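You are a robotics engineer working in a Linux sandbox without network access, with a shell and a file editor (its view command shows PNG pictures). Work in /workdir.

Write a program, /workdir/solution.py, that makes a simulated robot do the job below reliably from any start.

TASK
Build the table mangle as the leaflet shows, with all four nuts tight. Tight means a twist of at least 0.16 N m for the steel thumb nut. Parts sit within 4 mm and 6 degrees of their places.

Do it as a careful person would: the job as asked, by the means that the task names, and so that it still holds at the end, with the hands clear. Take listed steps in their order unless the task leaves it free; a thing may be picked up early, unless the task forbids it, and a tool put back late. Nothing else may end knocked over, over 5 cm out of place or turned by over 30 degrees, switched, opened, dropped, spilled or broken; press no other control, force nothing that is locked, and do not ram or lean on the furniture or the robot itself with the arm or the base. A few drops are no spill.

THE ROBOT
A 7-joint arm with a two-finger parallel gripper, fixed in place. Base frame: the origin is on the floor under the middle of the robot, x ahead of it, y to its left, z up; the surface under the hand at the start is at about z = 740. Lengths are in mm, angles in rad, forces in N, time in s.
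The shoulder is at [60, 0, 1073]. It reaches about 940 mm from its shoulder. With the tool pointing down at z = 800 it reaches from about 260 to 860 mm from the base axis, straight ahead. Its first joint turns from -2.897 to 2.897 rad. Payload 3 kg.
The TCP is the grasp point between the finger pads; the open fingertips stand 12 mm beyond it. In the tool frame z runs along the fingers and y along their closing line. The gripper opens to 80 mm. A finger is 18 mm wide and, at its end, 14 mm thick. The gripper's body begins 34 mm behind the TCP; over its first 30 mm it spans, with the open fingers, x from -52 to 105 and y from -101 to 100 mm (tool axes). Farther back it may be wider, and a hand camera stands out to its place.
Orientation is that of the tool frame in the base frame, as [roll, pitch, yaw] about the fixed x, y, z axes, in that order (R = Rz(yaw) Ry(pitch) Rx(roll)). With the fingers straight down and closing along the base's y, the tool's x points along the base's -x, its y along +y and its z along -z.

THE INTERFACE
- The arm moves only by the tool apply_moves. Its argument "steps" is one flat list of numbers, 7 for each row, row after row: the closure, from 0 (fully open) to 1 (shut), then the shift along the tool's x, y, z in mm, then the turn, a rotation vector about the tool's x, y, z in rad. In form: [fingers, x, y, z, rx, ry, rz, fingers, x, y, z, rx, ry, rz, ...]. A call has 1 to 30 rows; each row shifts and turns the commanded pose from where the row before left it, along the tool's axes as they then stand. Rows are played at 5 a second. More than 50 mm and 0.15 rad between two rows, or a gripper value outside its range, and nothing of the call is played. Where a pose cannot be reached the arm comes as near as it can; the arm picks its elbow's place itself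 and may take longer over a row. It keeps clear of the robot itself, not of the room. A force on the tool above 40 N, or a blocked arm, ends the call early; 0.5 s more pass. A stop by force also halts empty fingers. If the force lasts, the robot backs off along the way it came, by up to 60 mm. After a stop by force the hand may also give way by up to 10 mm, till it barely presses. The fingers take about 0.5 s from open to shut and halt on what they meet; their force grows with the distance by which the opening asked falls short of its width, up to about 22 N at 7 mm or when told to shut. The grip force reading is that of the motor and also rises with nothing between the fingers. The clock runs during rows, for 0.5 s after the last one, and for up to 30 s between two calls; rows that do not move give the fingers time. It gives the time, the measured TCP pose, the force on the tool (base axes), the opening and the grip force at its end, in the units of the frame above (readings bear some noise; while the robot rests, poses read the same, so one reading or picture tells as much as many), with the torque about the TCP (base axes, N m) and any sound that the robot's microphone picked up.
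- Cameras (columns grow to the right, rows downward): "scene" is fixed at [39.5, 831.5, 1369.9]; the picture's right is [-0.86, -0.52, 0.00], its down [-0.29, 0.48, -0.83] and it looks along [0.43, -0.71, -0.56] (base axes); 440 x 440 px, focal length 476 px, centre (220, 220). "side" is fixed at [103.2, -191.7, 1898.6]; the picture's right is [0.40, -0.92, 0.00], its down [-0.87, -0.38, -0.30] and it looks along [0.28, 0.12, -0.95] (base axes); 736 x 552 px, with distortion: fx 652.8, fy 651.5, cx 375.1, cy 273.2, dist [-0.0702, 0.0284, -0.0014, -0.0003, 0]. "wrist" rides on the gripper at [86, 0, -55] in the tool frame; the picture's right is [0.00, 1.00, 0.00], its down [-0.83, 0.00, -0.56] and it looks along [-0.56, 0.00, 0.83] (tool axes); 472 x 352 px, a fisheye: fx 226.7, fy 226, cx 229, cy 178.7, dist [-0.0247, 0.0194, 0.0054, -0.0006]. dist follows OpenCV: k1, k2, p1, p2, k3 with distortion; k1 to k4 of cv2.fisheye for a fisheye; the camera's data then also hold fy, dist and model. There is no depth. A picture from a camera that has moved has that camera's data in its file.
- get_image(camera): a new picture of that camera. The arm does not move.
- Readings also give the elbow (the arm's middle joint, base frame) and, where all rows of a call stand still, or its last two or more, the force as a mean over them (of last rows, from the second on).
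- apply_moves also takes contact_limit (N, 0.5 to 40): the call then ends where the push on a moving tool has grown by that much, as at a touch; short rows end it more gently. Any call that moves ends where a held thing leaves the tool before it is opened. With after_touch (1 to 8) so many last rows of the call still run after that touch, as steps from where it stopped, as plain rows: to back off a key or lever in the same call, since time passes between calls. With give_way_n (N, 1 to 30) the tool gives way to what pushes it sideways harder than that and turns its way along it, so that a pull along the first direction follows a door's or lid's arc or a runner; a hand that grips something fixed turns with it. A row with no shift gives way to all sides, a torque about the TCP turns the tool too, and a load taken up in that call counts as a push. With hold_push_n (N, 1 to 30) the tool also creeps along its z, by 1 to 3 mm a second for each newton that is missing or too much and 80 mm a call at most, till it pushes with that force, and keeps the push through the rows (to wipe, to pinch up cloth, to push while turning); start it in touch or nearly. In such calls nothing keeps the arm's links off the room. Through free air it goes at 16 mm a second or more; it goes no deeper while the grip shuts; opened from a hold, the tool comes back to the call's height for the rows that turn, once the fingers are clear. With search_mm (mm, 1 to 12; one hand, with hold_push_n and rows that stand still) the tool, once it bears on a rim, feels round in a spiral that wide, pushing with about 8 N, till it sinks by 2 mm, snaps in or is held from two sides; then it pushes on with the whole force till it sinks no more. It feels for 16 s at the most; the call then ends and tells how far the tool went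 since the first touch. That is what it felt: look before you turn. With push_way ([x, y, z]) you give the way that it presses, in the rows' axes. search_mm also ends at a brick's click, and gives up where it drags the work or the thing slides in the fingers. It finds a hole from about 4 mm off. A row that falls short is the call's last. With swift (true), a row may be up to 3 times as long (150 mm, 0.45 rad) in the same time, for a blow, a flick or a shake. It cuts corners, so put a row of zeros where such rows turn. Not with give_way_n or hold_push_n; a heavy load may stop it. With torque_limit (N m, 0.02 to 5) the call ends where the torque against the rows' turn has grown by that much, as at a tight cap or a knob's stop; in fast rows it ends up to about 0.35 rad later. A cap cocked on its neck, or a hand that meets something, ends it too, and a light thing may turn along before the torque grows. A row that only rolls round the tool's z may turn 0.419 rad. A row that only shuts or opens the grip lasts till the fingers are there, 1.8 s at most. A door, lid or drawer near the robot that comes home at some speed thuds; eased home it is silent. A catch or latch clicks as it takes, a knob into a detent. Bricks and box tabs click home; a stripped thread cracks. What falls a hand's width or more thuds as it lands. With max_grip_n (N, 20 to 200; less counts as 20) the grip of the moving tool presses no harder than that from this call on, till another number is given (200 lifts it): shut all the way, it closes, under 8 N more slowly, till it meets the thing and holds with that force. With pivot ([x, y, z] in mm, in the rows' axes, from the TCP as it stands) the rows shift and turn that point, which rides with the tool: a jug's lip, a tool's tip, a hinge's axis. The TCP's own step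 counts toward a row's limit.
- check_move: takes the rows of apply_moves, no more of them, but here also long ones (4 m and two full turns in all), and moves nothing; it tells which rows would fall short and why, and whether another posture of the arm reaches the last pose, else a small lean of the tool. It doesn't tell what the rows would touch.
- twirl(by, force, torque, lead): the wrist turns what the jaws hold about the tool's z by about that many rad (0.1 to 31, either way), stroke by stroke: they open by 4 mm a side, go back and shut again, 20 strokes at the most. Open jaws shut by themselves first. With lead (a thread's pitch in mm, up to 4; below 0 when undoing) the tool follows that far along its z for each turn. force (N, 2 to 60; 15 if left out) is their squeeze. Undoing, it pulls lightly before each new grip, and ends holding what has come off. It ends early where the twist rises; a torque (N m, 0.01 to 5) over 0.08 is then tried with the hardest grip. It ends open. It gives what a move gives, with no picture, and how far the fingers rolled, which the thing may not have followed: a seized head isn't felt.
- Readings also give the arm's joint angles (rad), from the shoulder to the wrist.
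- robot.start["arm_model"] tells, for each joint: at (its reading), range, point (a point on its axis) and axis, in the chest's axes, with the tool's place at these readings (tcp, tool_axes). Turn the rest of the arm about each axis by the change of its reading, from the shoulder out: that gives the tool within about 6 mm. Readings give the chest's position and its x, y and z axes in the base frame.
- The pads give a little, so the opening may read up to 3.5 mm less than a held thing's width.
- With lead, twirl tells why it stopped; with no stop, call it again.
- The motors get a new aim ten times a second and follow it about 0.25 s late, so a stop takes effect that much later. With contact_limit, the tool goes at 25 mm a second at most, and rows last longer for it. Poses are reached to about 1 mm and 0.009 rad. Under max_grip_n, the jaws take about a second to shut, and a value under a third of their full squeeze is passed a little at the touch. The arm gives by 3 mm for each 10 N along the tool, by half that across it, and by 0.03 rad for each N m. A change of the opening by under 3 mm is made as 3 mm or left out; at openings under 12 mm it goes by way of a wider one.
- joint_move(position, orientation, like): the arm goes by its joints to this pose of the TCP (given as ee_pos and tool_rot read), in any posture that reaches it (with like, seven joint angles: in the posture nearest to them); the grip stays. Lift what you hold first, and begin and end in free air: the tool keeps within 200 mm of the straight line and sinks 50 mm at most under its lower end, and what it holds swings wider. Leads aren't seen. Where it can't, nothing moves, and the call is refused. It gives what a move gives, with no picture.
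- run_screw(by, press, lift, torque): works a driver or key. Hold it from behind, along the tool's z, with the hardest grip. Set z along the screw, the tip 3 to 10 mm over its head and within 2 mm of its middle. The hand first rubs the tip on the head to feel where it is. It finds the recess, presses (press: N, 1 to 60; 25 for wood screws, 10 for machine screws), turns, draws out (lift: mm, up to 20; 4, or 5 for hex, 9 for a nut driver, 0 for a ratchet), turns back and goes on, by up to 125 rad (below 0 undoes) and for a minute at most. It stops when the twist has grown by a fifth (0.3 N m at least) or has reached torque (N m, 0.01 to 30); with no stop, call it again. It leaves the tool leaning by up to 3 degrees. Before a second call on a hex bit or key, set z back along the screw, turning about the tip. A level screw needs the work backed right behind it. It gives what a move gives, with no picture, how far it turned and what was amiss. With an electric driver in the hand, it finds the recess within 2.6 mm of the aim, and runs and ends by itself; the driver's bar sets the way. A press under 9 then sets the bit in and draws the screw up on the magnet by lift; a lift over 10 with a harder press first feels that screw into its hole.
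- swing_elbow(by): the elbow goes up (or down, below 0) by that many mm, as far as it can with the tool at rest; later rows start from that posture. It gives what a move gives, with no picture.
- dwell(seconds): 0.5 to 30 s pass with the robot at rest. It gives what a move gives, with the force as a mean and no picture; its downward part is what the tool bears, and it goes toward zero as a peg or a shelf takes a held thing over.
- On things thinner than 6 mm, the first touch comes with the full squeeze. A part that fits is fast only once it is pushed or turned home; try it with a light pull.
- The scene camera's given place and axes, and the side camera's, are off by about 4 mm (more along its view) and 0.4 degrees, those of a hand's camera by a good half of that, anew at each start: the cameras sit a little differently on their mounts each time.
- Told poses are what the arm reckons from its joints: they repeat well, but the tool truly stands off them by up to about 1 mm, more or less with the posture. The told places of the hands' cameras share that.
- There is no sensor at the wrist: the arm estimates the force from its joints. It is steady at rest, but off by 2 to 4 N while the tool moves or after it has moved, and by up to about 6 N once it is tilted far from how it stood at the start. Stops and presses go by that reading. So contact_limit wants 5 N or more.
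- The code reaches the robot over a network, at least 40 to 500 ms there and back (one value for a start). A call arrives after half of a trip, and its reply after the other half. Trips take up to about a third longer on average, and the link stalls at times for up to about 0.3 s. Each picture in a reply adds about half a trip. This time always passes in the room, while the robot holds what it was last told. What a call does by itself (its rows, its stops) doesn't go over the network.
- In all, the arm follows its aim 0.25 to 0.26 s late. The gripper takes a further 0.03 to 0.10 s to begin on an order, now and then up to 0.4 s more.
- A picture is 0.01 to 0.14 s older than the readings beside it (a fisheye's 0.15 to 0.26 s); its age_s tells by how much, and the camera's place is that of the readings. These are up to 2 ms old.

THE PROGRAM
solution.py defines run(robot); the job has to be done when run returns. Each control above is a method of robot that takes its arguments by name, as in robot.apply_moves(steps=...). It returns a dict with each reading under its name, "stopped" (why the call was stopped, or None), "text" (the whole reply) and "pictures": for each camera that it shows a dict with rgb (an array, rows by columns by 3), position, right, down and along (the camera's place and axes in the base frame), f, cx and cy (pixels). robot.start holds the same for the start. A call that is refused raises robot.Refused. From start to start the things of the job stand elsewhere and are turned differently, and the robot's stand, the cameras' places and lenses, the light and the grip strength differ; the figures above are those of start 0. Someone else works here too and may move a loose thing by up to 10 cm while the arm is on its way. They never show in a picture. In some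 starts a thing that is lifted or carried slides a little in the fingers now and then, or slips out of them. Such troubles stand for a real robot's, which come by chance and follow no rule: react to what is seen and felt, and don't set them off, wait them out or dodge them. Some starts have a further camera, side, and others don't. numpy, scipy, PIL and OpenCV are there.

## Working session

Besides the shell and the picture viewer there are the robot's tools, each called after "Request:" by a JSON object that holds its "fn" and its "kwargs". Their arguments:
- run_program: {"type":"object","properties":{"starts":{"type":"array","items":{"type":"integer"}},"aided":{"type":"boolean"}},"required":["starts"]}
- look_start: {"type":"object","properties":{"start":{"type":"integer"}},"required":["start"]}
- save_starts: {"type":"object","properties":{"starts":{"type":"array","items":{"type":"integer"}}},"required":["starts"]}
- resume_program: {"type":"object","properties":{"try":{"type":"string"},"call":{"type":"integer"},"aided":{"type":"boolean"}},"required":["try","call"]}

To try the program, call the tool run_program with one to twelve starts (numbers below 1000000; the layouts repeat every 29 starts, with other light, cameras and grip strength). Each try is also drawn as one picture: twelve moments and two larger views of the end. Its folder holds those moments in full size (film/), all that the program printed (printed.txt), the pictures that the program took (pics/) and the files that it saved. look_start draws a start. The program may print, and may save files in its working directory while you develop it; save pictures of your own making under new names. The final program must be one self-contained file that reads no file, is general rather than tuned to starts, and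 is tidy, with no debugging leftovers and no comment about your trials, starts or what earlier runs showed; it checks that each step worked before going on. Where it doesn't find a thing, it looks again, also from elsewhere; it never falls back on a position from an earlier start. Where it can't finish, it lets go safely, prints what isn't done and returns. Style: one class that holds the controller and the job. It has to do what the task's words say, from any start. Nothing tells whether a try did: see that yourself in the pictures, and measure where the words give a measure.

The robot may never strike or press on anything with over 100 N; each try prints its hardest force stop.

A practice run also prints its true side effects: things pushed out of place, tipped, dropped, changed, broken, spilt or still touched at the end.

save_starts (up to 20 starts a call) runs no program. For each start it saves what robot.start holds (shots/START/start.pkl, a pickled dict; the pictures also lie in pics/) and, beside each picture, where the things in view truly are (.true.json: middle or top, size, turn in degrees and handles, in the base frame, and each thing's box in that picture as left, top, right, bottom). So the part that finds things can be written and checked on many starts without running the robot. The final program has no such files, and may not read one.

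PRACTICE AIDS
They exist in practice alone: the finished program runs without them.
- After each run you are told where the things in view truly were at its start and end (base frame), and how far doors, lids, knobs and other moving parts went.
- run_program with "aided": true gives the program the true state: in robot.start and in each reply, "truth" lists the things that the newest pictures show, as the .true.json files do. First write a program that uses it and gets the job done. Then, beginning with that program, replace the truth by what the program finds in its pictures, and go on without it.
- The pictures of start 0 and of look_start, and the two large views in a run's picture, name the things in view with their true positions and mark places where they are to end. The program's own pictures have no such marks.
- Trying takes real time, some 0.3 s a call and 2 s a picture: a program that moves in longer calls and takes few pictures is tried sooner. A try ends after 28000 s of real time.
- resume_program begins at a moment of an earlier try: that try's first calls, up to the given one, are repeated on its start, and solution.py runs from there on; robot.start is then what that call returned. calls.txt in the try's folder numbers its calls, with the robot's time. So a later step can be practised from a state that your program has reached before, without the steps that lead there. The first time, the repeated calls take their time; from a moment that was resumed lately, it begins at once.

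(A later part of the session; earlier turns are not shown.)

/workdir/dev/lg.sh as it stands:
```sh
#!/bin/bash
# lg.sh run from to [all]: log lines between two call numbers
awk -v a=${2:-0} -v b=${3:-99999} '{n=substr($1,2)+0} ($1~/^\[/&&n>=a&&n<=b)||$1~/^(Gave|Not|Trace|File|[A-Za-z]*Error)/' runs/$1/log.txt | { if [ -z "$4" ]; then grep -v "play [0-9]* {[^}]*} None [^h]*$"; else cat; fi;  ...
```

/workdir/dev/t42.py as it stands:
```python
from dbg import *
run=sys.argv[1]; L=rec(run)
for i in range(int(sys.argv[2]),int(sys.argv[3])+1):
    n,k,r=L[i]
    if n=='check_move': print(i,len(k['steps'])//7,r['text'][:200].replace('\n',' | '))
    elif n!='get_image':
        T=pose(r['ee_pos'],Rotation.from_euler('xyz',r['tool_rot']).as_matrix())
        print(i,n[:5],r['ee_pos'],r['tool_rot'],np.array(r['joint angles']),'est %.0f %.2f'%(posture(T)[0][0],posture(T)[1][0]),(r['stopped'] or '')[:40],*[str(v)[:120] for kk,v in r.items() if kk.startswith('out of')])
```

Request:
{"fn": "run_program", "kwargs": {"starts": [415,416,417,419,423,424,425,427,428,430,431,434], "aided": true}}

```text
start 415: the program ran to its end; ended at 1961 s after 674 calls; force stops 0; side effects: none; picture: runs/031_start415/film.png
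truly, at the start (base frame, mm): black bearing middle [651.0, 327.0, 752.0], turned -25.0 degrees; black bearing middle [380.0, 554.0, 752.0], turned 156.0 degrees; cream bearing middle [572.0, 473.0, 760.0], turned 153.0 degrees; cream bearing middle [228.0, 484.0, 760.0], turned -21.0 degrees; pressure pad middle [104.0, 555.0, 747.0], turned 54.0 degrees; pressure pad middle [265.0, 771.0, 747.0], turned -175.0 degrees; brass bridge middle [173.0, 400.0, 745.0], turned -80.0 degrees; brass bridge middle [462.0, 706.0, 745.0], turned 68.0 degrees; red buffer middle [270.0, 665.0, 749.0], turned 56.0 degrees; red buffer middle [477.0, 485.0, 749.0], turned -121.0 degrees; red buffer middle [485.0, 534.0, 749.0], turned -153.0 degrees; red buffer middle [279.0, 572.0, 749.0], turned -113.0 degrees; crank roller middle [730.0, 127.0, 784.0], turned -45.0 degrees; plain roller middle [792.0, 34.0, 784.0], turned -45.0 degrees; drip pan middle [321.0, 264.0, 749.0], turned 135.0 degrees; feed board middle [477.0, 84.0, 747.0], turned -51.0 degrees
truly, at the end (base frame, mm): black bearing middle [604.0, 236.0, 792.0], turned -45.0 degrees; black bearing middle [448.0, 392.0, 792.0], turned 135.0 degrees; cream bearing middle [448.0, 392.0, 825.0], turned 135.0 degrees; cream bearing middle [605.0, 236.0, 825.0], turned -45.0 degrees; pressure pad middle [448.0, 392.0, 852.0], turned -45.0 degrees; pressure pad middle [604.0, 237.0, 852.0], turned 135.0 degrees; brass bridge middle [448.0, 392.0, 882.0], turned -45.0 degrees; brass bridge middle [604.0, 236.0, 882.0], turned -45.0 degrees; red buffer middle [430.0, 374.0, 868.0], turned 1.0 degrees; red buffer middle [623.0, 255.0, 868.0], turned -104.0 degrees; red buffer middle [586.0, 218.0, 868.0], turned -176.0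 degrees; red buffer middle [467.0, 411.0, 868.0], turned -165.0 degrees; crank roller middle [543.0, 298.0, 798.0], turned -135.0 degrees; plain roller middle [526.0, 315.0, 838.0], turned 45.0 degrees; drip pan middle [527.0, 314.0, 761.0], turned 135.0 degrees; feed board middle [486.0, 275.0, 809.0], turned 135.0 degrees
calls | 674 | real 1758 cpu 153 | [671] Done

start 416: the program did not end by itself; ended at 36 s after 30 calls; force stops 0; side effects: none; picture: runs/031_start416/film.png
truly, at the start (base frame, mm): black bearing middle [119.0, 514.0, 752.0], turned 152.0 degrees; black bearing middle [-151.0, 594.0, 752.0], turned 126.0 degrees; cream bearing middle [146.0, 326.0, 760.0], turned -18.0 degrees; cream bearing middle [-11.0, 483.0, 760.0], turned 47.0 degrees; pressure pad middle [223.0, 610.0, 747.0], turned -4.0 degrees; pressure pad middle [13.0, 672.0, 747.0], turned -97.0 degrees; brass bridge middle [8.0, 392.0, 745.0], turned 88.0 degrees; brass bridge middle [-141.0, 464.0, 745.0], turned 24.0 degrees; red buffer middle [181.0, 523.0, 749.0], turned -93.0 degrees; red buffer middle [-125.0, 274.0, 749.0], turned -173.0 degrees; red buffer middle [159.0, 250.0, 749.0], turned -103.0 degrees; red buffer middle [62.0, 283.0, 749.0], turned -163.0 degrees; crank roller middle [626.0, 506.0, 784.0], turned 0.0 degrees; plain roller middle [736.0, 484.0, 784.0], turned 0.0 degrees; drip pan middle [262.0, 324.0, 749.0], turned 101.0 degrees; feed board middle [439.0, 339.0, 747.0], turned -175.0 degrees
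truly, at the end (base frame, mm): black bearing middle [119.0, 514.0, 752.0], turned 152.0 degrees; black bearing middle [-151.0, 594.0, 752.0], turned 126.0 degrees; cream bearing middle [146.0, 326.0, 760.0], turned -18.0 degrees; cream bearing middle [-11.0, 483.0, 760.0], turned 47.0 degrees; pressure pad middle [223.0, 610.0, 747.0], turned -4.0 degrees; pressure pad middle [13.0, 672.0, 747.0], turned -97.0 degrees; brass bridge middle [8.0, 392.0, 745.0], turned 88.0 degrees; brass bridge middle [-141.0, 464.0, 745.0], turned 24.0 degrees; red buffer middle [181.0, 523.0, 749.0], turned -93.0 degrees; red buffer middle [-125.0, 274.0, 749.0], turned -173.0 degrees; red buffer middle [159.0, 250.0, 749.0], turned -103.0 degrees; red buffer middle [62.0, 283.0, 749.0], turned -163.0 degrees; crank roller middle [626.0, 506.0, 784.0], turned 0.0 degrees; plain roller middle [736.0, 484.0, 784.0], turned 0.0 degrees; drip pan middle [262.0, 324.0, 749.0], turned 101.0 degrees; feed board middle [439.0, 339.0, 747.0], turned -175.0 degrees

start 417: the program ran to its end; ended at 1838 s after 616 calls; force stops 0; side effects: none; picture: runs/031_start417/film.png
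truly, at the start (base frame, mm): black bearing middle [602.0, 179.0, 752.0], turned 29.0 degrees; black bearing middle [651.0, 81.0, 752.0], turned 165.0 degrees; cream bearing middle [375.0, 348.0, 760.0], turned -1.0 degrees; cream bearing middle [651.0, 365.0, 760.0], turned -61.0 degrees; pressure pad middle [459.0, 389.0, 747.0], turned -131.0 degrees; pressure pad middle [599.0, 467.0, 747.0], turned -85.0 degrees; brass bridge middle [455.0, 259.0, 745.0], turned -112.0 degrees; brass bridge middle [444.0, 467.0, 745.0], turned 102.0 degrees; red buffer middle [533.0, 223.0, 749.0], turned -57.0 degrees; red buffer middle [518.0, 315.0, 749.0], turned 68.0 degrees; red buffer middle [297.0, 342.0, 749.0], turned 143.0 degrees; red buffer middle [310.0, 277.0, 749.0], turned -30.0 degrees; crank roller middle [506.0, -326.0, 784.0], turned -90.0 degrees; plain roller middle [484.0, -436.0, 784.0], turned -90.0 degrees; drip pan middle [304.0, 50.0, 749.0], turned -86.0 degrees; feed board middle [299.0, -192.0, 747.0], turned -94.0 degrees
truly, at the end (base frame, mm): black bearing middle [493.0, 60.0, 792.0], turned -90.0 degrees; black bearing middle [494.0, -160.0, 792.0], turned -89.0 degrees; cream bearing middle [495.0, 61.0, 825.0], turned -90.0 degrees; cream bearing middle [495.0, -160.0, 825.0], turned -90.0 degrees; pressure pad middle [495.0, -160.0, 852.0], turned 90.0 degrees; pressure pad middle [494.0, 61.0, 852.0], turned -90.0 degrees; brass bridge middle [493.0, -160.0, 882.0], turned -90.0 degrees; brass bridge middle [493.0, 60.0, 882.0], turned 90.0 degrees; red buffer middle [469.0, 60.0, 868.0], turned -110.0 degrees; red buffer middle [520.0, 61.0, 868.0], turned 20.0 degrees; red buffer middle [469.0, -160.0, 868.0], turned 69.0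 degrees; red buffer middle [521.0, -160.0, 868.0], turned -111.0 degrees; crank roller middle [493.0, -72.0, 798.0], turned -180.0 degrees; plain roller middle [495.0, -50.0, 838.0], turned 0.0 degrees; drip pan middle [494.0, -50.0, 761.0], turned 90.0 degrees; feed board middle [438.0, -50.0, 809.0], turned 90.0 degrees
calls | 616 | real 1627 cpu 114 | [613] Done

start 419: the program ran to its end; ended at 1995 s after 661 calls; force stops 0; side effects: none; picture: runs/031_start419/film.png
truly, at the start (base frame, mm): black bearing middle [685.0, 187.0, 752.0], turned -92.0 degrees; black bearing middle [426.0, 546.0, 752.0], turned 75.0 degrees; cream bearing middle [389.0, 442.0, 760.0], turned 74.0 degrees; cream bearing middle [490.0, 461.0, 760.0], turned 30.0 degrees; pressure pad middle [343.0, 626.0, 747.0], turned -110.0 degrees; pressure pad middle [629.0, 503.0, 747.0], turned 158.0 degrees; brass bridge middle [668.0, 382.0, 745.0], turned 52.0 degrees; brass bridge middle [712.0, 574.0, 745.0], turned -165.0 degrees; red buffer middle [321.0, 527.0, 749.0], turned -92.0 degrees; red buffer middle [578.0, 330.0, 749.0], turned 57.0 degrees; red buffer middle [502.0, 386.0, 749.0], turned 57.0 degrees; red buffer middle [445.0, 370.0, 749.0], turned 86.0 degrees; crank roller middle [556.0, -126.0, 784.0], turned -90.0 degrees; plain roller middle [534.0, -236.0, 784.0], turned -90.0 degrees; drip pan middle [337.0, 263.0, 749.0], turned -87.0 degrees; feed board middle [364.0, 47.0, 747.0], turned 77.0 degrees
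truly, at the end (base frame, mm): black bearing middle [544.0, 40.0, 792.0], turned -90.0 degrees; black bearing middle [544.0, 260.0, 792.0], turned -90.0 degrees; cream bearing middle [545.0, 40.0, 825.0], turned -90.0 degrees; cream bearing middle [544.0, 260.0, 825.0], turned -90.0 degrees; pressure pad middle [544.0, 40.0, 852.0], turned 90.0 degrees; pressure pad middle [543.0, 260.0, 852.0], turned 90.0 degrees; brass bridge middle [543.0, 260.0, 882.0], turned -89.0 degrees; brass bridge middle [543.0, 40.0, 882.0], turned 90.0 degrees; red buffer middle [519.0, 260.0, 868.0], turned -175.0 degrees; red buffer middle [570.0, 40.0, 868.0], turned 78.0 degrees; red buffer middle [518.0, 40.0, 868.0], turned -5.0 degrees; red buffer middle [570.0, 260.0, 868.0], turned 66.0 degrees; crank roller middle [544.0, 128.0, 798.0], turned 180.0 degrees; plain roller middle [545.0, 151.0, 838.0], turned 0.0 degrees; drip pan middle [544.0, 150.0, 761.0], turned -90.0 degrees; feed board middle [489.0, 150.0, 809.0], turned 90.0 degrees
calls | 661 | real 1898 cpu 146 | [658] Done

start 423: the program did not end by itself; ended at 30 s after 30 calls; force stops 0; side effects: none; picture: runs/031_start423/film.png
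truly, at the start (base frame, mm): black bearing middle [350.0, 302.0, 752.0], turned -79.0 degrees; black bearing middle [645.0, 214.0, 752.0], turned -82.0 degrees; cream bearing middle [661.0, 71.0, 760.0], turned -160.0 degrees; cream bearing middle [512.0, 273.0, 760.0], turned 103.0 degrees; pressure pad middle [564.0, 389.0, 747.0], turned 20.0 degrees; pressure pad middle [641.0, 332.0, 747.0], turned -41.0 degrees; brass bridge middle [446.0, 513.0, 745.0], turned -178.0 degrees; brass bridge middle [476.0, 333.0, 745.0], turned 109.0 degrees; red buffer middle [463.0, 408.0, 749.0], turned 22.0 degrees; red buffer middle [354.0, 388.0, 749.0], turned -174.0 degrees; red buffer middle [317.0, 240.0, 749.0], turned -140.0 degrees; red buffer middle [318.0, 80.0, 749.0], turned 105.0 degrees; crank roller middle [556.0, -226.0, 784.0], turned -90.0 degrees; plain roller middle [534.0, -336.0, 784.0], turned -90.0 degrees; drip pan middle [402.0, 151.0, 749.0], turned 100.0 degrees; feed board middle [380.0, -46.0, 747.0], turned -99.0 degrees
truly, at the end (base frame, mm): black bearing middle [350.0, 302.0, 752.0], turned -79.0 degrees; black bearing middle [645.0, 214.0, 752.0], turned -82.0 degrees; cream bearing middle [661.0, 71.0, 760.0], turned -160.0 degrees; cream bearing middle [512.0, 273.0, 760.0], turned 103.0 degrees; pressure pad middle [564.0, 389.0, 747.0], turned 20.0 degrees; pressure pad middle [641.0, 332.0, 747.0], turned -41.0 degrees; brass bridge middle [446.0, 513.0, 745.0], turned -178.0 degrees; brass bridge middle [476.0, 333.0, 745.0], turned 109.0 degrees; red buffer middle [463.0, 408.0, 749.0], turned 22.0 degrees; red buffer middle [354.0, 388.0, 749.0], turned -174.0 degrees; red buffer middle [317.0, 240.0, 749.0], turned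 -140.0 degrees; red buffer middle [318.0, 80.0, 749.0], turned 105.0 degrees; crank roller middle [556.0, -226.0, 784.0], turned -90.0 degrees; plain roller middle [534.0, -336.0, 784.0], turned -90.0 degrees; drip pan middle [402.0, 151.0, 749.0], turned 100.0 degrees; feed board middle [380.0, -46.0, 747.0], turned -99.0 degrees

start 424: the program ran to its end; ended at 2230 s after 754 calls; force stops 0; side effects: none; picture: runs/031_start424/film.png
truly, at the start (base frame, mm): black bearing middle [394.0, 716.0, 752.0], turned -30.0 degrees; black bearing middle [647.0, 395.0, 752.0], turned 143.0 degrees; cream bearing middle [303.0, 799.0, 760.0], turned -104.0 degrees; cream bearing middle [617.0, 524.0, 760.0], turned -122.0 degrees; pressure pad middle [184.0, 608.0, 747.0], turned -132.0 degrees; pressure pad middle [430.0, 600.0, 747.0], turned 46.0 degrees; brass bridge middle [96.0, 534.0, 745.0], turned 162.0 degrees; brass bridge middle [217.0, 445.0, 745.0], turned -57.0 degrees; red buffer middle [405.0, 503.0, 749.0], turned -110.0 degrees; red buffer middle [345.0, 478.0, 749.0], turned -85.0 degrees; red buffer middle [106.0, 691.0, 749.0], turned 43.0 degrees; red buffer middle [260.0, 563.0, 749.0], turned -64.0 degrees; crank roller middle [730.0, 198.0, 784.0], turned -45.0 degrees; plain roller middle [792.0, 105.0, 784.0], turned -45.0 degrees; drip pan middle [338.0, 367.0, 749.0], turned -62.0 degrees; feed board middle [508.0, 193.0, 747.0], turned -29.0 degrees
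truly, at the end (base frame, mm): black bearing middle [448.0, 463.0, 792.0], turned -45.0 degrees; black bearing middle [604.0, 306.0, 792.0], turned 135.0 degrees; cream bearing middle [604.0, 307.0, 825.0], turned 135.0 degrees; cream bearing middle [449.0, 463.0, 825.0], turned 135.0 degrees; pressure pad middle [447.0, 462.0, 852.0], turned 135.0 degrees; pressure pad middle [604.0, 306.0, 852.0], turned -45.0 degrees; brass bridge middle [448.0, 463.0, 882.0], turned 135.0 degrees; brass bridge middle [603.0, 307.0, 882.0], turned -45.0 degrees; red buffer middle [622.0, 325.0, 868.0], turned -8.0 degrees; red buffer middle [586.0, 289.0, 868.0], turned -124.0 degrees; red buffer middle [430.0, 444.0, 868.0], turned -22.0 degrees; red buffer middle [467.0, 481.0, 868.0], turned -118.0 degrees; crank roller middle [542.0, 369.0, 798.0], turned -135.0 degrees; plain roller middle [526.0, 386.0, 838.0], turned 45.0 degrees; drip pan middle [527.0, 385.0, 761.0], turned -45.0 degrees; feed board middle [488.0, 345.0, 809.0], turned 135.0 degrees
calls | 754 | real 1944 cpu 128 | [751] Done

start 425: the program ran to its end; ended at 2064 s after 712 calls; force stops 0; side effects: none; picture: runs/031_start425/film.png
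truly, at the start (base frame, mm): black bearing middle [88.0, 680.0, 752.0], turned -88.0 degrees; black bearing middle [199.0, 819.0, 752.0], turned 78.0 degrees; cream bearing middle [393.0, 675.0, 760.0], turned -153.0 degrees; cream bearing middle [493.0, 551.0, 760.0], turned -147.0 degrees; pressure pad middle [265.0, 722.0, 747.0], turned -119.0 degrees; pressure pad middle [-57.0, 809.0, 747.0], turned -76.0 degrees; brass bridge middle [-46.0, 654.0, 745.0], turned 103.0 degrees; brass bridge middle [-107.0, 722.0, 745.0], turned 147.0 degrees; red buffer middle [180.0, 699.0, 749.0], turned -90.0 degrees; red buffer middle [236.0, 661.0, 749.0], turned -84.0 degrees; red buffer middle [-12.0, 714.0, 749.0], turned -64.0 degrees; red buffer middle [70.0, 820.0, 749.0], turned 106.0 degrees; crank roller middle [588.0, 339.0, 784.0], turned -45.0 degrees; plain roller middle [651.0, 246.0, 784.0], turned -45.0 degrees; drip pan middle [176.0, 508.0, 749.0], turned 94.0 degrees; feed board middle [300.0, 373.0, 747.0], turned -109.0 degrees
truly, at the end (base frame, mm): black bearing middle [307.0, 604.0, 792.0], turned 135.0 degrees; black bearing middle [463.0, 448.0, 792.0], turned -46.0 degrees; cream bearing middle [307.0, 604.0, 825.0], turned 135.0 degrees; cream bearing middle [462.0, 449.0, 825.0], turned -45.0 degrees; pressure pad middle [307.0, 604.0, 852.0], turned 135.0 degrees; pressure pad middle [463.0, 448.0, 852.0], turned -45.0 degrees; brass bridge middle [462.0, 448.0, 882.0], turned -45.0 degrees; brass bridge middle [307.0, 603.0, 882.0], turned 135.0 degrees; red buffer middle [325.0, 623.0, 868.0], turned -156.0 degrees; red buffer middle [444.0, 430.0, 868.0], turned -15.0 degrees; red buffer middle [289.0, 586.0, 868.0], turned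 -135.0 degrees; red buffer middle [481.0, 467.0, 868.0], turned 67.0 degrees; crank roller middle [401.0, 510.0, 798.0], turned -135.0 degrees; plain roller middle [385.0, 527.0, 838.0], turned 45.0 degrees; drip pan middle [384.0, 527.0, 761.0], turned 135.0 degrees; feed board middle [346.0, 486.0, 809.0], turned -45.0 degrees
calls | 712 | real 1963 cpu 130 | [709] Done

start 427: the program ran to its end; ended at 2229 s after 773 calls; force stops 0; side effects: none; picture: runs/031_start427/film.png
truly, at the start (base frame, mm): black bearing middle [410.0, 405.0, 752.0], turned 171.0 degrees; black bearing middle [672.0, 81.0, 752.0], turned -34.0 degrees; cream bearing middle [637.0, 368.0, 760.0], turned 149.0 degrees; cream bearing middle [520.0, 317.0, 760.0], turned -25.0 degrees; pressure pad middle [660.0, 201.0, 747.0], turned -1.0 degrees; pressure pad middle [539.0, 607.0, 747.0], turned -116.0 degrees; brass bridge middle [349.0, 471.0, 745.0], turned 171.0 degrees; brass bridge middle [729.0, 488.0, 745.0], turned 27.0 degrees; red buffer middle [573.0, 260.0, 749.0], turned -179.0 degrees; red buffer middle [442.0, 524.0, 749.0], turned -6.0 degrees; red buffer middle [513.0, 396.0, 749.0], turned 51.0 degrees; red buffer middle [458.0, 310.0, 749.0], turned 38.0 degrees; crank roller middle [556.0, -226.0, 784.0], turned -90.0 degrees; plain roller middle [534.0, -336.0, 784.0], turned -90.0 degrees; drip pan middle [395.0, 156.0, 749.0], turned -79.0 degrees; feed board middle [508.0, -137.0, 747.0], turned -178.0 degrees
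truly, at the end (base frame, mm): black bearing middle [545.0, 160.0, 792.0], turned 90.0 degrees; black bearing middle [544.0, -60.0, 792.0], turned -90.0 degrees; cream bearing middle [544.0, 160.0, 825.0], turned 90.0 degrees; cream bearing middle [544.0, -60.0, 825.0], turned -90.0 degrees; pressure pad middle [544.0, -60.0, 852.0], turned -90.0 degrees; pressure pad middle [544.0, 160.0, 852.0], turned 90.0 degrees; brass bridge middle [543.0, 161.0, 882.0], turned 90.0 degrees; brass bridge middle [544.0, -60.0, 882.0], turned -91.0 degrees; red buffer middle [571.0, -60.0, 868.0], turned 158.0 degrees; red buffer middle [518.0, 160.0, 868.0], turned -84.0 degrees; red buffer middle [570.0, 159.0, 868.0], turned -9.0 degrees; red buffer middle [518.0, -60.0, 868.0], turned -21.0 degrees; crank roller middle [544.0, 29.0, 798.0], turned 180.0 degrees; plain roller middle [544.0, 50.0, 838.0], turned 0.0 degrees; drip pan middle [543.0, 49.0, 761.0], turned 90.0 degrees; feed board middle [489.0, 50.0, 809.0], turned -90.0 degrees
calls | 773 | real 2105 cpu 144 | [770] Done

start 428: the program ran to its end; ended at 1937 s after 687 calls; force stops 0; side effects: none; picture: runs/031_start428/film.png
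truly, at the start (base frame, mm): black bearing middle [355.0, 608.0, 752.0], turned -131.0 degrees; black bearing middle [501.0, 410.0, 752.0], turned -45.0 degrees; cream bearing middle [116.0, 711.0, 760.0], turned -36.0 degrees; cream bearing middle [-65.0, 723.0, 760.0], turned 19.0 degrees; pressure pad middle [156.0, 507.0, 747.0], turned -163.0 degrees; pressure pad middle [302.0, 724.0, 747.0], turned 121.0 degrees; brass bridge middle [177.0, 569.0, 745.0], turned 41.0 degrees; brass bridge middle [182.0, 843.0, 745.0], turned 75.0 degrees; red buffer middle [-9.0, 460.0, 749.0], turned -12.0 degrees; red buffer middle [241.0, 686.0, 749.0], turned -10.0 degrees; red buffer middle [-38.0, 508.0, 749.0], turned -38.0 degrees; red buffer middle [165.0, 762.0, 749.0], turned 38.0 degrees; crank roller middle [553.0, 233.0, 784.0], turned -45.0 degrees; plain roller middle [615.0, 140.0, 784.0], turned -45.0 degrees; drip pan middle [126.0, 390.0, 749.0], turned -34.0 degrees; feed board middle [278.0, 239.0, 747.0], turned -45.0 degrees
truly, at the end (base frame, mm): black bearing middle [427.0, 341.0, 792.0], turned 135.0 degrees; black bearing middle [271.0, 498.0, 792.0], turned -45.0 degrees; cream bearing middle [427.0, 342.0, 825.0], turned -45.0 degrees; cream bearing middle [271.0, 499.0, 825.0], turned -45.0 degrees; pressure pad middle [427.0, 342.0, 852.0], turned 135.0 degrees; pressure pad middle [272.0, 498.0, 852.0], turned 135.0 degrees; brass bridge middle [427.0, 342.0, 882.0], turned 135.0 degrees; brass bridge middle [271.0, 497.0, 882.0], turned 135.0 degrees; red buffer middle [446.0, 361.0, 868.0], turned -98.0 degrees; red buffer middle [290.0, 516.0, 868.0], turned -67.0 degrees; red buffer middle [253.0, 479.0, 868.0], turned -113.0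 degrees; red buffer middle [409.0, 324.0, 868.0], turned -21.0 degrees; crank roller middle [365.0, 403.0, 798.0], turned -135.0 degrees; plain roller middle [349.0, 421.0, 838.0], turned 45.0 degrees; drip pan middle [351.0, 420.0, 761.0], turned -45.0 degrees; feed board middle [311.0, 381.0, 809.0], turned -45.0 degrees
calls | 687 | real 1758 cpu 140 | [684] Done

start 430: the program ran to its end; ended at 412 s after 247 calls; force stops 0; side effects: hk mangle nut is still touched; picture: runs/031_start430/film.png
truly, at the start (base frame, mm): black bearing middle [522.0, 405.0, 752.0], turned 152.0 degrees; black bearing middle [630.0, -53.0, 752.0], turned 93.0 degrees; cream bearing middle [467.0, 183.0, 760.0], turned -165.0 degrees; cream bearing middle [522.0, 481.0, 760.0], turned 76.0 degrees; pressure pad middle [550.0, 213.0, 747.0], turned -11.0 degrees; pressure pad middle [726.0, 280.0, 747.0], turned 64.0 degrees; brass bridge middle [306.0, 208.0, 745.0], turned -52.0 degrees; brass bridge middle [377.0, 324.0, 745.0], turned -113.0 degrees; red buffer middle [380.0, 262.0, 749.0], turned -39.0 degrees; red buffer middle [560.0, 129.0, 749.0], turned 49.0 degrees; red buffer middle [635.0, 161.0, 749.0], turned -106.0 degrees; red buffer middle [398.0, 485.0, 749.0], turned 129.0 degrees; crank roller middle [506.0, -326.0, 784.0], turned -90.0 degrees; plain roller middle [484.0, -436.0, 784.0], turned -90.0 degrees; drip pan middle [317.0, 42.0, 749.0], turned -82.0 degrees; feed board middle [304.0, -194.0, 747.0], turned 81.0 degrees
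truly, at the end (base frame, mm): black bearing middle [494.0, 61.0, 792.0], turned 90.0 degrees; black bearing middle [494.0, -160.0, 792.0], turned 90.0 degrees; cream bearing middle [467.0, 183.0, 760.0], turned -165.0 degrees; cream bearing middle [522.0, 481.0, 760.0], turned 76.0 degrees; pressure pad middle [550.0, 213.0, 747.0], turned -11.0 degrees; pressure pad middle [726.0, 280.0, 747.0], turned 64.0 degrees; brass bridge middle [306.0, 208.0, 745.0], turned -52.0 degrees; brass bridge middle [377.0, 324.0, 745.0], turned -113.0 degrees; red buffer middle [380.0, 262.0, 749.0], turned -39.0 degrees; red buffer middle [560.0, 129.0, 749.0], turned 49.0 degrees; red buffer middle [635.0, 161.0, 749.0], turned -106.0 degrees; red buffer middle [398.0, 485.0, 749.0], turned 129.0 degrees; crank roller middle [494.0, -72.0, 798.0], turned 180.0 degrees; plain roller middle [484.0, -436.0, 784.0], turned -90.0 degrees; drip pan middle [493.0, -50.0, 761.0], turned -90.0 degrees; feed board middle [304.0, -194.0, 747.0], turned 81.0 degrees
calls | 247 | real 537 cpu 73 | Gave up: out of reach, approached as far as the arm can. | Not built in: cream bearing, cream bearing, plain roller, pressure pad, pressure pad, red buffer, red buffer,

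start 431: the program did not end by itself; ended at 32 s after 30 calls; force stops 0; side effects: none; picture: runs/031_start431/film.png
truly, at the start (base frame, mm): black bearing middle [577.0, 476.0, 752.0], turned 15.0 degrees; black bearing middle [385.0, 745.0, 752.0], turned -119.0 degrees; cream bearing middle [196.0, 485.0, 760.0], turned -16.0 degrees; cream bearing middle [120.0, 438.0, 760.0], turned -132.0 degrees; pressure pad middle [278.0, 816.0, 747.0], turned -167.0 degrees; pressure pad middle [201.0, 745.0, 747.0], turned -21.0 degrees; brass bridge middle [500.0, 501.0, 745.0], turned 132.0 degrees; brass bridge middle [265.0, 580.0, 745.0], turned -166.0 degrees; red buffer middle [148.0, 617.0, 749.0], turned 141.0 degrees; red buffer middle [177.0, 663.0, 749.0], turned -91.0 degrees; red buffer middle [473.0, 583.0, 749.0], turned 97.0 degrees; red buffer middle [108.0, 751.0, 749.0], turned 6.0 degrees; crank roller middle [659.0, 198.0, 784.0], turned -45.0 degrees; plain roller middle [721.0, 105.0, 784.0], turned -45.0 degrees; drip pan middle [275.0, 353.0, 749.0], turned -45.0 degrees; feed board middle [417.0, 181.0, 747.0], turned 141.0 degrees
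truly, at the end (base frame, mm): black bearing middle [577.0, 476.0, 752.0], turned 15.0 degrees; black bearing middle [385.0, 745.0, 752.0], turned -119.0 degrees; cream bearing middle [196.0, 485.0, 760.0], turned -16.0 degrees; cream bearing middle [120.0, 438.0, 760.0], turned -132.0 degrees; pressure pad middle [278.0, 816.0, 747.0], turned -167.0 degrees; pressure pad middle [201.0, 745.0, 747.0], turned -21.0 degrees; brass bridge middle [500.0, 501.0, 745.0], turned 132.0 degrees; brass bridge middle [265.0, 580.0, 745.0], turned -166.0 degrees; red buffer middle [148.0, 617.0, 749.0], turned 141.0 degrees; red buffer middle [177.0, 663.0, 749.0], turned -91.0 degrees; red buffer middle [473.0, 583.0, 749.0], turned 97.0 degrees; red buffer middle [108.0, 751.0, 749.0], turned 6.0 degrees; crank roller middle [659.0, 198.0, 784.0], turned -45.0 degrees; plain roller middle [721.0, 105.0, 784.0], turned -45.0 degrees; drip pan middle [275.0, 353.0, 749.0], turned -45.0 degrees; feed board middle [417.0, 181.0, 747.0], turned 141.0 degrees

start 434: the program ran to its end; ended at 2022 s after 773 calls; force stops 0; side effects: none; picture: runs/031_start434/film.png
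truly, at the start (base frame, mm): black bearing middle [718.0, -65.0, 752.0], turned 135.0 degrees; black bearing middle [692.0, -250.0, 752.0], turned -104.0 degrees; cream bearing middle [626.0, -340.0, 760.0], turned -98.0 degrees; cream bearing middle [572.0, -453.0, 760.0], turned -37.0 degrees; pressure pad middle [833.0, -130.0, 747.0], turned -138.0 degrees; pressure pad middle [826.0, -255.0, 747.0], turned -113.0 degrees; brass bridge middle [510.0, -240.0, 745.0], turned 80.0 degrees; brass bridge middle [583.0, -64.0, 745.0], turned 75.0 degrees; red buffer middle [480.0, -66.0, 749.0], turned 63.0 degrees; red buffer middle [557.0, -195.0, 749.0], turned -119.0 degrees; red buffer middle [662.0, -125.0, 749.0], turned -59.0 degrees; red buffer middle [599.0, -158.0, 749.0], turned -157.0 degrees; crank roller middle [233.0, -624.0, 784.0], turned -135.0 degrees; plain roller middle [140.0, -686.0, 784.0], turned -135.0 degrees; drip pan middle [420.0, -180.0, 749.0], turned -145.0 degrees; feed board middle [255.0, -367.0, 747.0], turned -129.0 degrees
truly, at the end (base frame, mm): black bearing middle [342.0, -498.0, 792.0], turned 45.0 degrees; black bearing middle [498.0, -342.0, 792.0], turned -135.0 degrees; cream bearing middle [498.0, -342.0, 825.0], turned -135.0 degrees; cream bearing middle [343.0, -498.0, 825.0], turned -135.0 degrees; pressure pad middle [497.0, -342.0, 852.0], turned -135.0 degrees; pressure pad middle [342.0, -497.0, 852.0], turned -135.0 degrees; brass bridge middle [342.0, -497.0, 882.0], turned 45.0 degrees; brass bridge middle [497.0, -342.0, 882.0], turned 45.0 degrees; red buffer middle [516.0, -361.0, 868.0], turned 9.0 degrees; red buffer middle [361.0, -517.0, 868.0], turned 174.0 degrees; red buffer middle [324.0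, -480.0, 868.0], turned -122.0 degrees; red buffer middle [480.0, -323.0, 868.0], turned 152.0 degrees; crank roller middle [404.0, -437.0, 798.0], turned 135.0 degrees; plain roller middle [422.0, -420.0, 838.0], turned -45.0 degrees; drip pan middle [420.0, -420.0, 761.0], turned -135.0 degrees; feed board middle [380.0, -382.0, 809.0], turned -135.0 degrees
calls | 773 | real 1928 cpu 179 | [770] Done
```

```bash
cd /workdir; for s in 416 423 431; do echo == $s; ls -la runs/031_start$s; tail -5 runs/031_start$s/log.txt; tail -5 runs/031_start$s/printed.txt; tail -3 runs/031_start$s/calls.txt; done
```

```text
== 416
total 1088
drwxr-xr-x  4 agent agent   4096 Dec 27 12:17 .
drwxr-xr-x 87 agent agent   4096 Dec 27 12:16 ..
-rw-r--r--  1 agent agent    614 Jan  1  1970 calls.txt
drwxr-xr-x  2 agent agent   4096 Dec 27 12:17 film
-rw-r--r--  1 agent agent 990729 Jan  1  1970 film.png
-rw-r--r--  1 agent agent   1054 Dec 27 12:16 log.txt
drwxr-xr-x  2 agent agent   4096 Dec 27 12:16 pics
-rw-r--r--  1 agent agent      0 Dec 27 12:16 printed.txt
-rw-r--r--  1 agent agent  97886 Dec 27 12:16 solution.py
[17] play 12 {} None [351.4 486.4 945.2] [0.1 0.  0.2] 80.1 [-0.3, -0.5, 1.3]
[20] play 12 {} None [351.1 486.5 945.2] [-0.2  0.1  0.2] 80.1 [-0.9, 0.0, -0.4]
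[23] play 9 {} None [351.3 486.8 945. ] [0.  0.4 0. ] 80.1 [0.5, -0.1, 0.8]
[26] play 9 {} None [351.  486.8 945.3] [-0.3  0.4  0.3] 80.1 [-0.9, -0.5, 1.1]
[29] play 9 {} None [351.8 485.7 945.2] [ 0.5 -0.7  0.2] 80.1 [-0.1, -1.0, 1.0]
28 33.3 s check_move
29 35.9 s apply_moves
30 36.1 s get_image
== 423
total 1176
drwxr-xr-x  4 agent agent    4096 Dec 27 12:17 .
drwxr-xr-x 87 agent agent    4096 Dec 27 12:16 ..
-rw-r--r--  1 agent agent     611 Jan  1  1970 calls.txt
drwxr-xr-x  2 agent agent    4096 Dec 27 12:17 film
-rw-r--r--  1 agent agent 1080476 Jan  1  1970 film.png
-rw-r--r--  1 agent agent    1058 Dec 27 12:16 log.txt
drwxr-xr-x  2 agent agent    4096 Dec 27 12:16 pics
-rw-r--r--  1 agent agent       0 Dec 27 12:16 printed.txt
-rw-r--r--  1 agent agent   97886 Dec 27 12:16 solution.py
[17] play 12 {} None [536.2  49.9 944.8] [-0.5 -0.1 -0.2] 79.9 [-1.7, 0.8, 0.8]
[20] play 12 {} None [537.4  50.1 944.5] [ 0.6  0.1 -0.5] 79.9 [-0.7, 0.0, -0.5]
[23] play 9 {} None [537.1  50.3 945. ] [ 0.4  0.3 -0. ] 79.9 [-1.1, 1.6, 0.2]
[26] play 9 {} None [536.5  50.4 945.1] [-0.2  0.4  0.1] 79.9 [-0.3, 1.2, -0.4]
[29] play 9 {} None [536.7  50.5 945. ] [-0.   0.6  0. ] 79.9 [0.0, 1.2, -1.2]
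28 26.9 s check_move
29 29.3 s apply_moves
30 29.5 s get_image
== 431
total 1160
drwxr-xr-x  4 agent agent    4096 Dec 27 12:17 .
drwxr-xr-x 87 agent agent    4096 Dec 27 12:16 ..
-rw-r--r--  1 agent agent     611 Jan  1  1970 calls.txt
drwxr-xr-x  2 agent agent    4096 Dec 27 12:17 film
-rw-r--r--  1 agent agent 1063941 Jan  1  1970 film.png
-rw-r--r--  1 agent agent    1060 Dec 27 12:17 log.txt
drwxr-xr-x  2 agent agent    4096 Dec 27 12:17 pics
-rw-r--r--  1 agent agent       0 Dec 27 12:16 printed.txt
-rw-r--r--  1 agent agent   97886 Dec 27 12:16 solution.py
[17] play 12 {} None [446.9 374.  945.1] [ 0.5 -0.1  0.1] 80.0 [-0.7, 0.6, -0.8]
[20] play 12 {} None [446.6 374.2 944.7] [ 0.2  0.  -0.3] 80.0 [1.2, 0.2, -0.6]
[23] play 9 {} None [446.3 373.6 944.3] [-0.  -0.5 -0.7] 80.0 [-0.2, -0.9, 0.7]
[26] play 9 {} None [446.5 374.5 944.9] [ 0.2  0.4 -0.1] 80.0 [-0.1, -0.1, -0.2]
[29] play 9 {} None [446.2 374.2 944.9] [-0.2  0.1 -0.1] 80.0 [-0.9, 0.2, 0.9]
28 29.0 s check_move
29 31.4 s apply_moves
30 31.6 s get_image
```

```bash
cd /workdir; dev/lg.sh 031_start430 130 | cut -c1-200 | head -90
```

```text
[137] hold 0.63 n118 [0.5 0.3 -0.3] [-0. -0.3 -0. ]
[137] slid 0.64 n116 [1.1 -0.1 -1. ] [-0. -1.9 0.1]
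[137] base 0.74 n13 [0.1 -0. 0. ]
[143] hold 0.68 n118 [0.2 -0. -0.4] [-0. -0. 0.]
[143] slid 0.67 n116 [0.2 -0. -1.4] [-0. -1.4 -0.2]
[143] base 0.75 n54 [0.1 -0.4 -0. ]
[147] play 22 L10 row 21: TOUCH [493.3 -49.5 773.6] [0.3 0.1 4.7] 59.6 [0.9, -0.5, 0.7]
[148] hold 0.74 n119 [-0.3 -0.1 -0.9] [-0. 0.3 0. ]
[148] slid 0.75 n120 [0.5 -0.2 -1. ] [-0. 0.2 0. ]
[148] laid pan [0.3 -0. 3.9] 4.7516523762217275 [-0.9 -0.1]
[150] hold 0.73 n119 [0.2 -0. -0.2] [-0. -0.3 0. ]
[150] slid 0.73 n119 [0.2 -0. -0.2] [-0. -0.3 0. ]
[150] base 0.73 n55 [0. -0.4 0. ]
[152] play 22 L10 row 22: TOUCH [492.7 -49.2 770.6] [-0.1 -0.4 2.9] 59.6 [0.6, 1.9, 1.5]
[153] hold 0.67 n119 [-0.1 0. 0.5] [0. -0.3 -0. ]
[153] slid 0.75 n115 [-0.7 -0.1 0.2] [-0. -0.7 0. ]
[153] laid pan [-0.1 -0.2 1.8] 1.5777096793617602 [1.2 0. ]
[159] unwound [-0.1 -0.2 0. 2.3 0. 1. 0. ] [-0.2 0.1 -0.3] None
[162] seat 0.74 first 0.74 rest 0.68 n77 [0.5 -0.3 -0.1] 0.2 deg match 0.2
[162] STEP 3 crank roller clock 285.5
[162] CLEAR thumb nut
[162] TAKE crank roller [-9.9 -276.1 44.4] w 40.0 54 lean 0 cost 0.1
[167] hover 1.04 0.74 [0. 0. -0.4]
[176] hold 0.77 n82 [0.5 0.1 -0.4] [0. 0.6 0. ]
[176] slid 0.79 n81 [0.6 0.1 -0.4] [-0. 0.6 0. ]
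[176] base 0.60 n35 [-0.1 -0.2 -0. ]
[181] hold 0.78 n82 [0. 0. -0.2] [-0. 0. -0.]
[181] slid 0.78 n82 [-0. 0. -0.2] [-0. -0. -0.]
[181] base 0.68 n48 [0.4 0.3 -0.1]
[185] laid at 0.0 [-0.1 -0.1 1.5]
[191] seat 0.77 first 0.77 rest 0.77 n240 [-0.1 -0.2 0.3] 0.1 deg match 0.7
[191] STEP 4 cream bearing clock 337.3
[191] CLEAR thumb nut
[191] TAKE thumb nut [5.4 -187.7 7.9] w 25.7 40 lean 37 cost 9.6
[196] hover 0.85 0.66 [0.1 0.2 0.1]
[205] LAY thumb nut [-90. -200. 8.] [0. 0. 1.]
[207] play 2 {} out of reach, approached as far as the arm can [403.1 -252.4 770.8] [0.6 -2.2 1.7] 24.0 [-1.4, 1.5, 1.5]
[207] SETBACK out of reach, approached as far as the arm can
[210] LAY thumb nut [-90. -200. 8.] [0. 0. 1.]
[211] play 3 {} out of reach, approached as far as the arm can [402.9 -251.2 776.9] [0.4 -1. 7.8] 24.0 [-1.1, 0.2, 1.1]
[211] SETBACK out of reach, approached as far as the arm can
[214] LAY thumb nut [-90. -200. 8.] [0. 0. 1.]
[215] play 3 {} out of reach, approached as far as the arm can [403.3 -251.3 776.6] [0.8 -1.1 7.5] 24.0 [0.6, 1.3, 1.3]
[215] SETBACK out of reach, approached as far as the arm can
[218] LAY thumb nut [-90. -200. 8.] [0. 0. 1.]
[219] play 3 {} out of reach, approached as far as the arm can [402.6 -251.1 776.6] [0.1 -0.9 7.5] 24.0 [-0.5, 1.3, 2.5]
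[219] SETBACK out of reach, approached as far as the arm can
[222] LAY thumb nut [-90. -200. 8.] [0. 0. 1.]
[223] play 3 {} out of reach, approached as far as the arm can [403.4 -251.9 776.6] [0.9 -1.7 7.5] 24.0 [1.1, 0.2, 1.6]
[223] SETBACK out of reach, approached as far as the arm can
[226] LAY thumb nut [-90. -200. 8.] [0. 0. 1.]
[227] play 3 {} out of reach, approached as far as the arm can [402.4 -252.4 776.6] [-0.1 -2.2 7.5] 24.0 [1.0, -0.3, 1.7]
[227] SETBACK out of reach, approached as far as the arm can
[230] LAY thumb nut [-90. -200. 8.] [0. 0. 1.]
[231] play 3 {} out of reach, approached as far as the arm can [403. -250.9 776.5] [0.5 -0.7 7.4] 24.0 [2.1, 0.8, 2.2]
[231] SETBACK out of reach, approached as far as the arm can
[234] LAY thumb nut [-90. -200. 8.] [0. 0. 1.]
[235] play 3 {} out of reach, approached as far as the arm can [402.7 -251.8 777.2] [0.2 -1.6 8.1] 24.0 [-0.2, 0.1, 1.4]
[235] SETBACK out of reach, approached as far as the arm can
[238] LAY thumb nut [-90. -200. 8.] [0. 0. 1.]
[239] play 3 {} out of reach, approached as far as the arm can [403.3 -251.7 776.8] [0.8 -1.5 7.7] 24.0 [1.7, 1.0, 1.3]
[239] SETBACK out of reach, approached as far as the arm can
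[242] LAY thumb nut [-90. -200. 8.] [0. 0. 1.]
[243] play 3 {} out of reach, approached as far as the arm can [402.3 -251.1 777.4] [-0.2 -0.9 8.3] 24.0 [1.3, 0.0, 0.4]
[243] SETBACK out of reach, approached as far as the arm can
Gave up: out of reach, approached as far as the arm can.
Not built in: cream bearing, cream bearing, plain roller, pressure pad, pressure pad, red buffer, red buffer, red buffer, red buffer, brass bridge, brass bridge, thumb nu
[246] LAY thumb nut [-90. -200. 8.] [0. 0. 1.]
[247] play 3 {} out of reach, approached as far as the arm can [403.1 -251.7 776.6] [0.6 -1.5 7.5] 24.0 [0.7, 0.2, 2.4]
```

```bash
cd /workdir; free -m; cat /sys/fs/cgroup/memory.max /sys/fs/cgroup/memory.events /sys/fs/cgroup/memory.peak 2>&1; dmesg 2>&1 | tail -20; ps aux --sort=-rss | head -8; df -h /workdir /tmp; ls -la --time-style=full-iso runs/031_start416 runs/031_start423 runs/031_start431; nproc; env | grep -i -E "thread|omp|blas"
```

```text
               total        used        free      shared  buff/cache   available
Mem:            3984         339        3495          13         380        3645
Swap:              0           0           0
cat: /sys/fs/cgroup/memory.max: No such file or directory
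cat: /sys/fs/cgroup/memory.events: No such file or directory
cat: /sys/fs/cgroup/memory.peak: No such file or directory
bash: line 249: dmesg: command not found
USER       PID %CPU %MEM    VSZ   RSS TTY      STAT START   TIME COMMAND
root         1  0.4  0.3  67456 14204 ?        S<Ll 04:31   2:25 /process_api --firecracker-init --addr 0.0.0.0:2024 --max-ws-buffer-size 32768 --block-local-connections --log-vsock-port 5002 --control-vsock-port 5001 --listen-vsock-port 2024 --tcp-readiness-only --auth-required
agent     9503  0.0  0.1   7112  4220 ?        R    12:52   0:00 ps aux --sort=-rss
agent      446  0.0  0.0   6004  3476 ?        Ss   04:32   0:00 bash /dev/fd/3
agent     9504  0.0  0.0   7696  3264 ?        S    12:52   0:00 head -8
agent     9496  0.0  0.0   6004  3232 ?        S    12:52   0:00 bash /dev/fd/3
agent     9497  0.0  0.0   5744  2808 ?        S    12:52   0:00 bash /dev/fd/3
Filesystem      Size  Used Avail Use% Mounted on
/dev/vda        252G  7.8G   74G  10% /
/dev/vda        252G  7.8G   74G  10% /
runs/031_start416:
total 1088
drwxr-xr-x  4 agent agent   4096 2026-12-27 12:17:23.290448447 +0000 .
drwxr-xr-x 87 agent agent   4096 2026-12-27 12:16:28.830450892 +0000 ..
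-rw-r--r--  1 agent agent    614 1970-01-01 00:00:00.000000000 +0000 calls.txt
drwxr-xr-x  2 agent agent   4096 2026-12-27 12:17:22.922448463 +0000 film
-rw-r--r--  1 agent agent 990729 1970-01-01 00:00:00.000000000 +0000 film.png
-rw-r--r--  1 agent agent   1054 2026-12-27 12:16:41.954450303 +0000 log.txt
drwxr-xr-x  2 agent agent   4096 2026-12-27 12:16:43.102587969 +0000 pics
-rw-r--r--  1 agent agent      0 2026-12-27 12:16:05.448837085 +0000 printed.txt
-rw-r--r--  1 agent agent  97886 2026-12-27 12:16:05.167241374 +0000 solution.py

runs/031_start423:
total 1176
drwxr-xr-x  4 agent agent    4096 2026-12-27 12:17:11.394448981 +0000 .
drwxr-xr-x 87 agent agent    4096 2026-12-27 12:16:28.830450892 +0000 ..
-rw-r--r--  1 agent agent     611 1970-01-01 00:00:00.000000000 +0000 calls.txt
drwxr-xr-x  2 agent agent    4096 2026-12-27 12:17:11.022448998 +0000 film
-rw-r--r--  1 agent agent 1080476 1970-01-01 00:00:00.000000000 +0000 film.png
-rw-r--r--  1 agent agent    1058 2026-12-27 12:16:41.718450314 +0000 log.txt
drwxr-xr-x  2 agent agent    4096 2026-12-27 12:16:42.715066495 +0000 pics
-rw-r--r--  1 agent agent       0 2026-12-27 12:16:08.632523452 +0000 printed.txt
-rw-r--r--  1 agent agent   97886 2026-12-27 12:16:08.336544923 +0000 solution.py

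runs/031_start431:
total 1160
drwxr-xr-x  4 agent agent    4096 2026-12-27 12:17:22.030448503 +0000 .
drwxr-xr-x 87 agent agent    4096 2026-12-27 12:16:28.830450892 +0000 ..
-rw-r--r--  1 agent agent     611 1970-01-01 00:00:00.000000000 +0000 calls.txt
drwxr-xr-x  2 agent agent    4096 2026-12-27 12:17:21.546448525 +0000 film
-rw-r--r--  1 agent agent 1063941 1970-01-01 00:00:00.000000000 +0000 film.png
-rw-r--r--  1 agent agent    1060 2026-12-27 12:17:04.870449274 +0000 log.txt
drwxr-xr-x  2 agent agent    4096 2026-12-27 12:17:06.203298613 +0000 pics
-rw-r--r--  1 agent agent       0 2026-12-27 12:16:24.882451070 +0000 printed.txt
-rw-r--r--  1 agent agent   97886 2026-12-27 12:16:24.537262131 +0000 solution.py
2
```

```bash
cd /workdir; python dev/t42.py 031_start430 190 212; for r in runs/031*; do echo $r; awk '/STEP/{k=$3" "$4" "$5} /SETBACK/{print $1,k,substr($0,index($0,"SETBACK")+8,70)}' $r/log.txt | uniq -f1 -c; done
```

```text
190 apply [438.3, -50.9, 975.6] [3.14, 0.0, 3.14] [ 0.04 -0.37 -0.18  2.72 -0.09  0.78 -0.07] est 314 -0.13 
192 apply [438.3, -50.9, 975.6] [3.14, 0.0, 3.138] [ 0.04 -0.37 -0.18  2.72 -0.09  0.78 -0.07] est 314 -0.13 
193 17 every row is in reach
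194 apply [493.6, -273.6, 805.3] [3.136, -0.642, 1.402] [-0.3   0.59 -0.44  2.04  0.88  1.16  0.41] est 500 0.62 
195 7 every row is in reach
197 apply [495.5, -260.6, 787.5] [3.138, -0.642, 1.402] [-0.29  0.61 -0.42  2.06  0.91  1.12  0.39] est 496 0.61 
198 apply [498.9, -240.5, 760.7] [-3.138, -0.648, 1.396] [-0.28  0.66 -0.38  2.06  0.96  1.07  0.37] est 493 0.60 
199 apply [500.0, -238.2, 757.1] [-3.138, -0.648, 1.396] [-0.28  0.67 -0.38  2.06  0.96  1.07  0.37] est 493 0.60 
200 apply [499.5, -237.9, 756.9] [-3.138, -0.648, 1.396] [-0.28  0.67 -0.38  2.06  0.96  1.07  0.37] est 493 0.60 
201 apply [496.2, -255.9, 781.2] [-3.138, -0.648, 1.396] [-0.29  0.62 -0.41  2.06  0.92  1.11  0.39] est 496 0.61 
202 30 every row is in reach
203 apply [398.8, -235.0, 838.6] [-2.585, -0.073, -1.156] [-2.12  0.62  1.05  2.77 -0.79 -0.04 -2.39] est 340 -1.81 
204 11 every row is in reach
205 apply [403.9, -250.5, 782.0] [-3.134, -0.644, -0.009] [-1.43  0.64  0.42  2.73 -0.64 -0.57 -3.65] est 322 -3.47 
206 apply [404.3, -252.4, 770.6] [-3.126, -0.639, 0.002] [-1.42  0.67  0.4   2.7  -0.66 -0.56 -3.66] est 331 -3.48 
207 apply [404.2, -252.4, 770.6] [-3.126, -0.639, 0.002] [-1.42  0.67  0.4   2.7  -0.66 -0.56 -3.66] est 331 -3.48  row 1 (row 1: joint 6, 7 at its end (1 is at the shoulder); short by 4.0 mm and 0.017 rad)
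208 apply [404.4, -252.4, 780.7] [-3.126, -0.639, 0.002] [-1.39  0.63  0.36  2.7  -0.73 -0.56 -3.57] est 326 -3.46 
209 3 every row is in reach
210 apply [404.0, -250.8, 782.9] [-3.133, -0.646, -0.002] [-1.44  0.63  0.42  2.73 -0.65 -0.56 -3.64] est 322 -3.47 
211 apply [404.0, -251.2, 776.7] [-3.124, -0.646, -0.007] [-1.43  0.66  0.41  2.71 -0.66 -0.57 -3.65] est 327 -3.47  row 2 (row 2: joint 6, 7 at its end (1 is at the shoulder); short by 8.0 mm and 0.017 rad)
212 apply [403.8, -251.8, 786.6] [-3.124, -0.646, -0.007] [-1.41  0.61  0.38  2.72 -0.73 -0.56 -3.56] est 323 -3.45 
runs/031_start415
runs/031_start416
runs/031_start417
      1 [207] 5 cream bearing the cream bearing is not where it was
runs/031_start419
      1 [311] 9 red buffer the red buffer is not where it was
runs/031_start423
runs/031_start424
      1 [280] 5 cream bearing stopped in row 15: the held thing left the tool; the commanded pose is
      1 [462] 11 red buffer stopped in row 7: the held thing left the tool; the commanded pose is 
runs/031_start425
runs/031_start427
      1 [214] 2 drip pan the drip pan does not sink into its seat
runs/031_start428
      1 [80] 0 black bearing the black bearing is not where it was
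runs/031_start430
     10 [207] 4 cream bearing out of reach, approached as far as the arm can
runs/031_start431
runs/031_start434
      1 [388] 11 red buffer stopped in row 9: the held thing left the tool; the commanded pose is 
      1 [602] 17 thumb nut stopped in row 5: the held thing left the tool; the commanded pose is 
      4 [636] 18 thumb nut the thumb nut cannot be taken up
```

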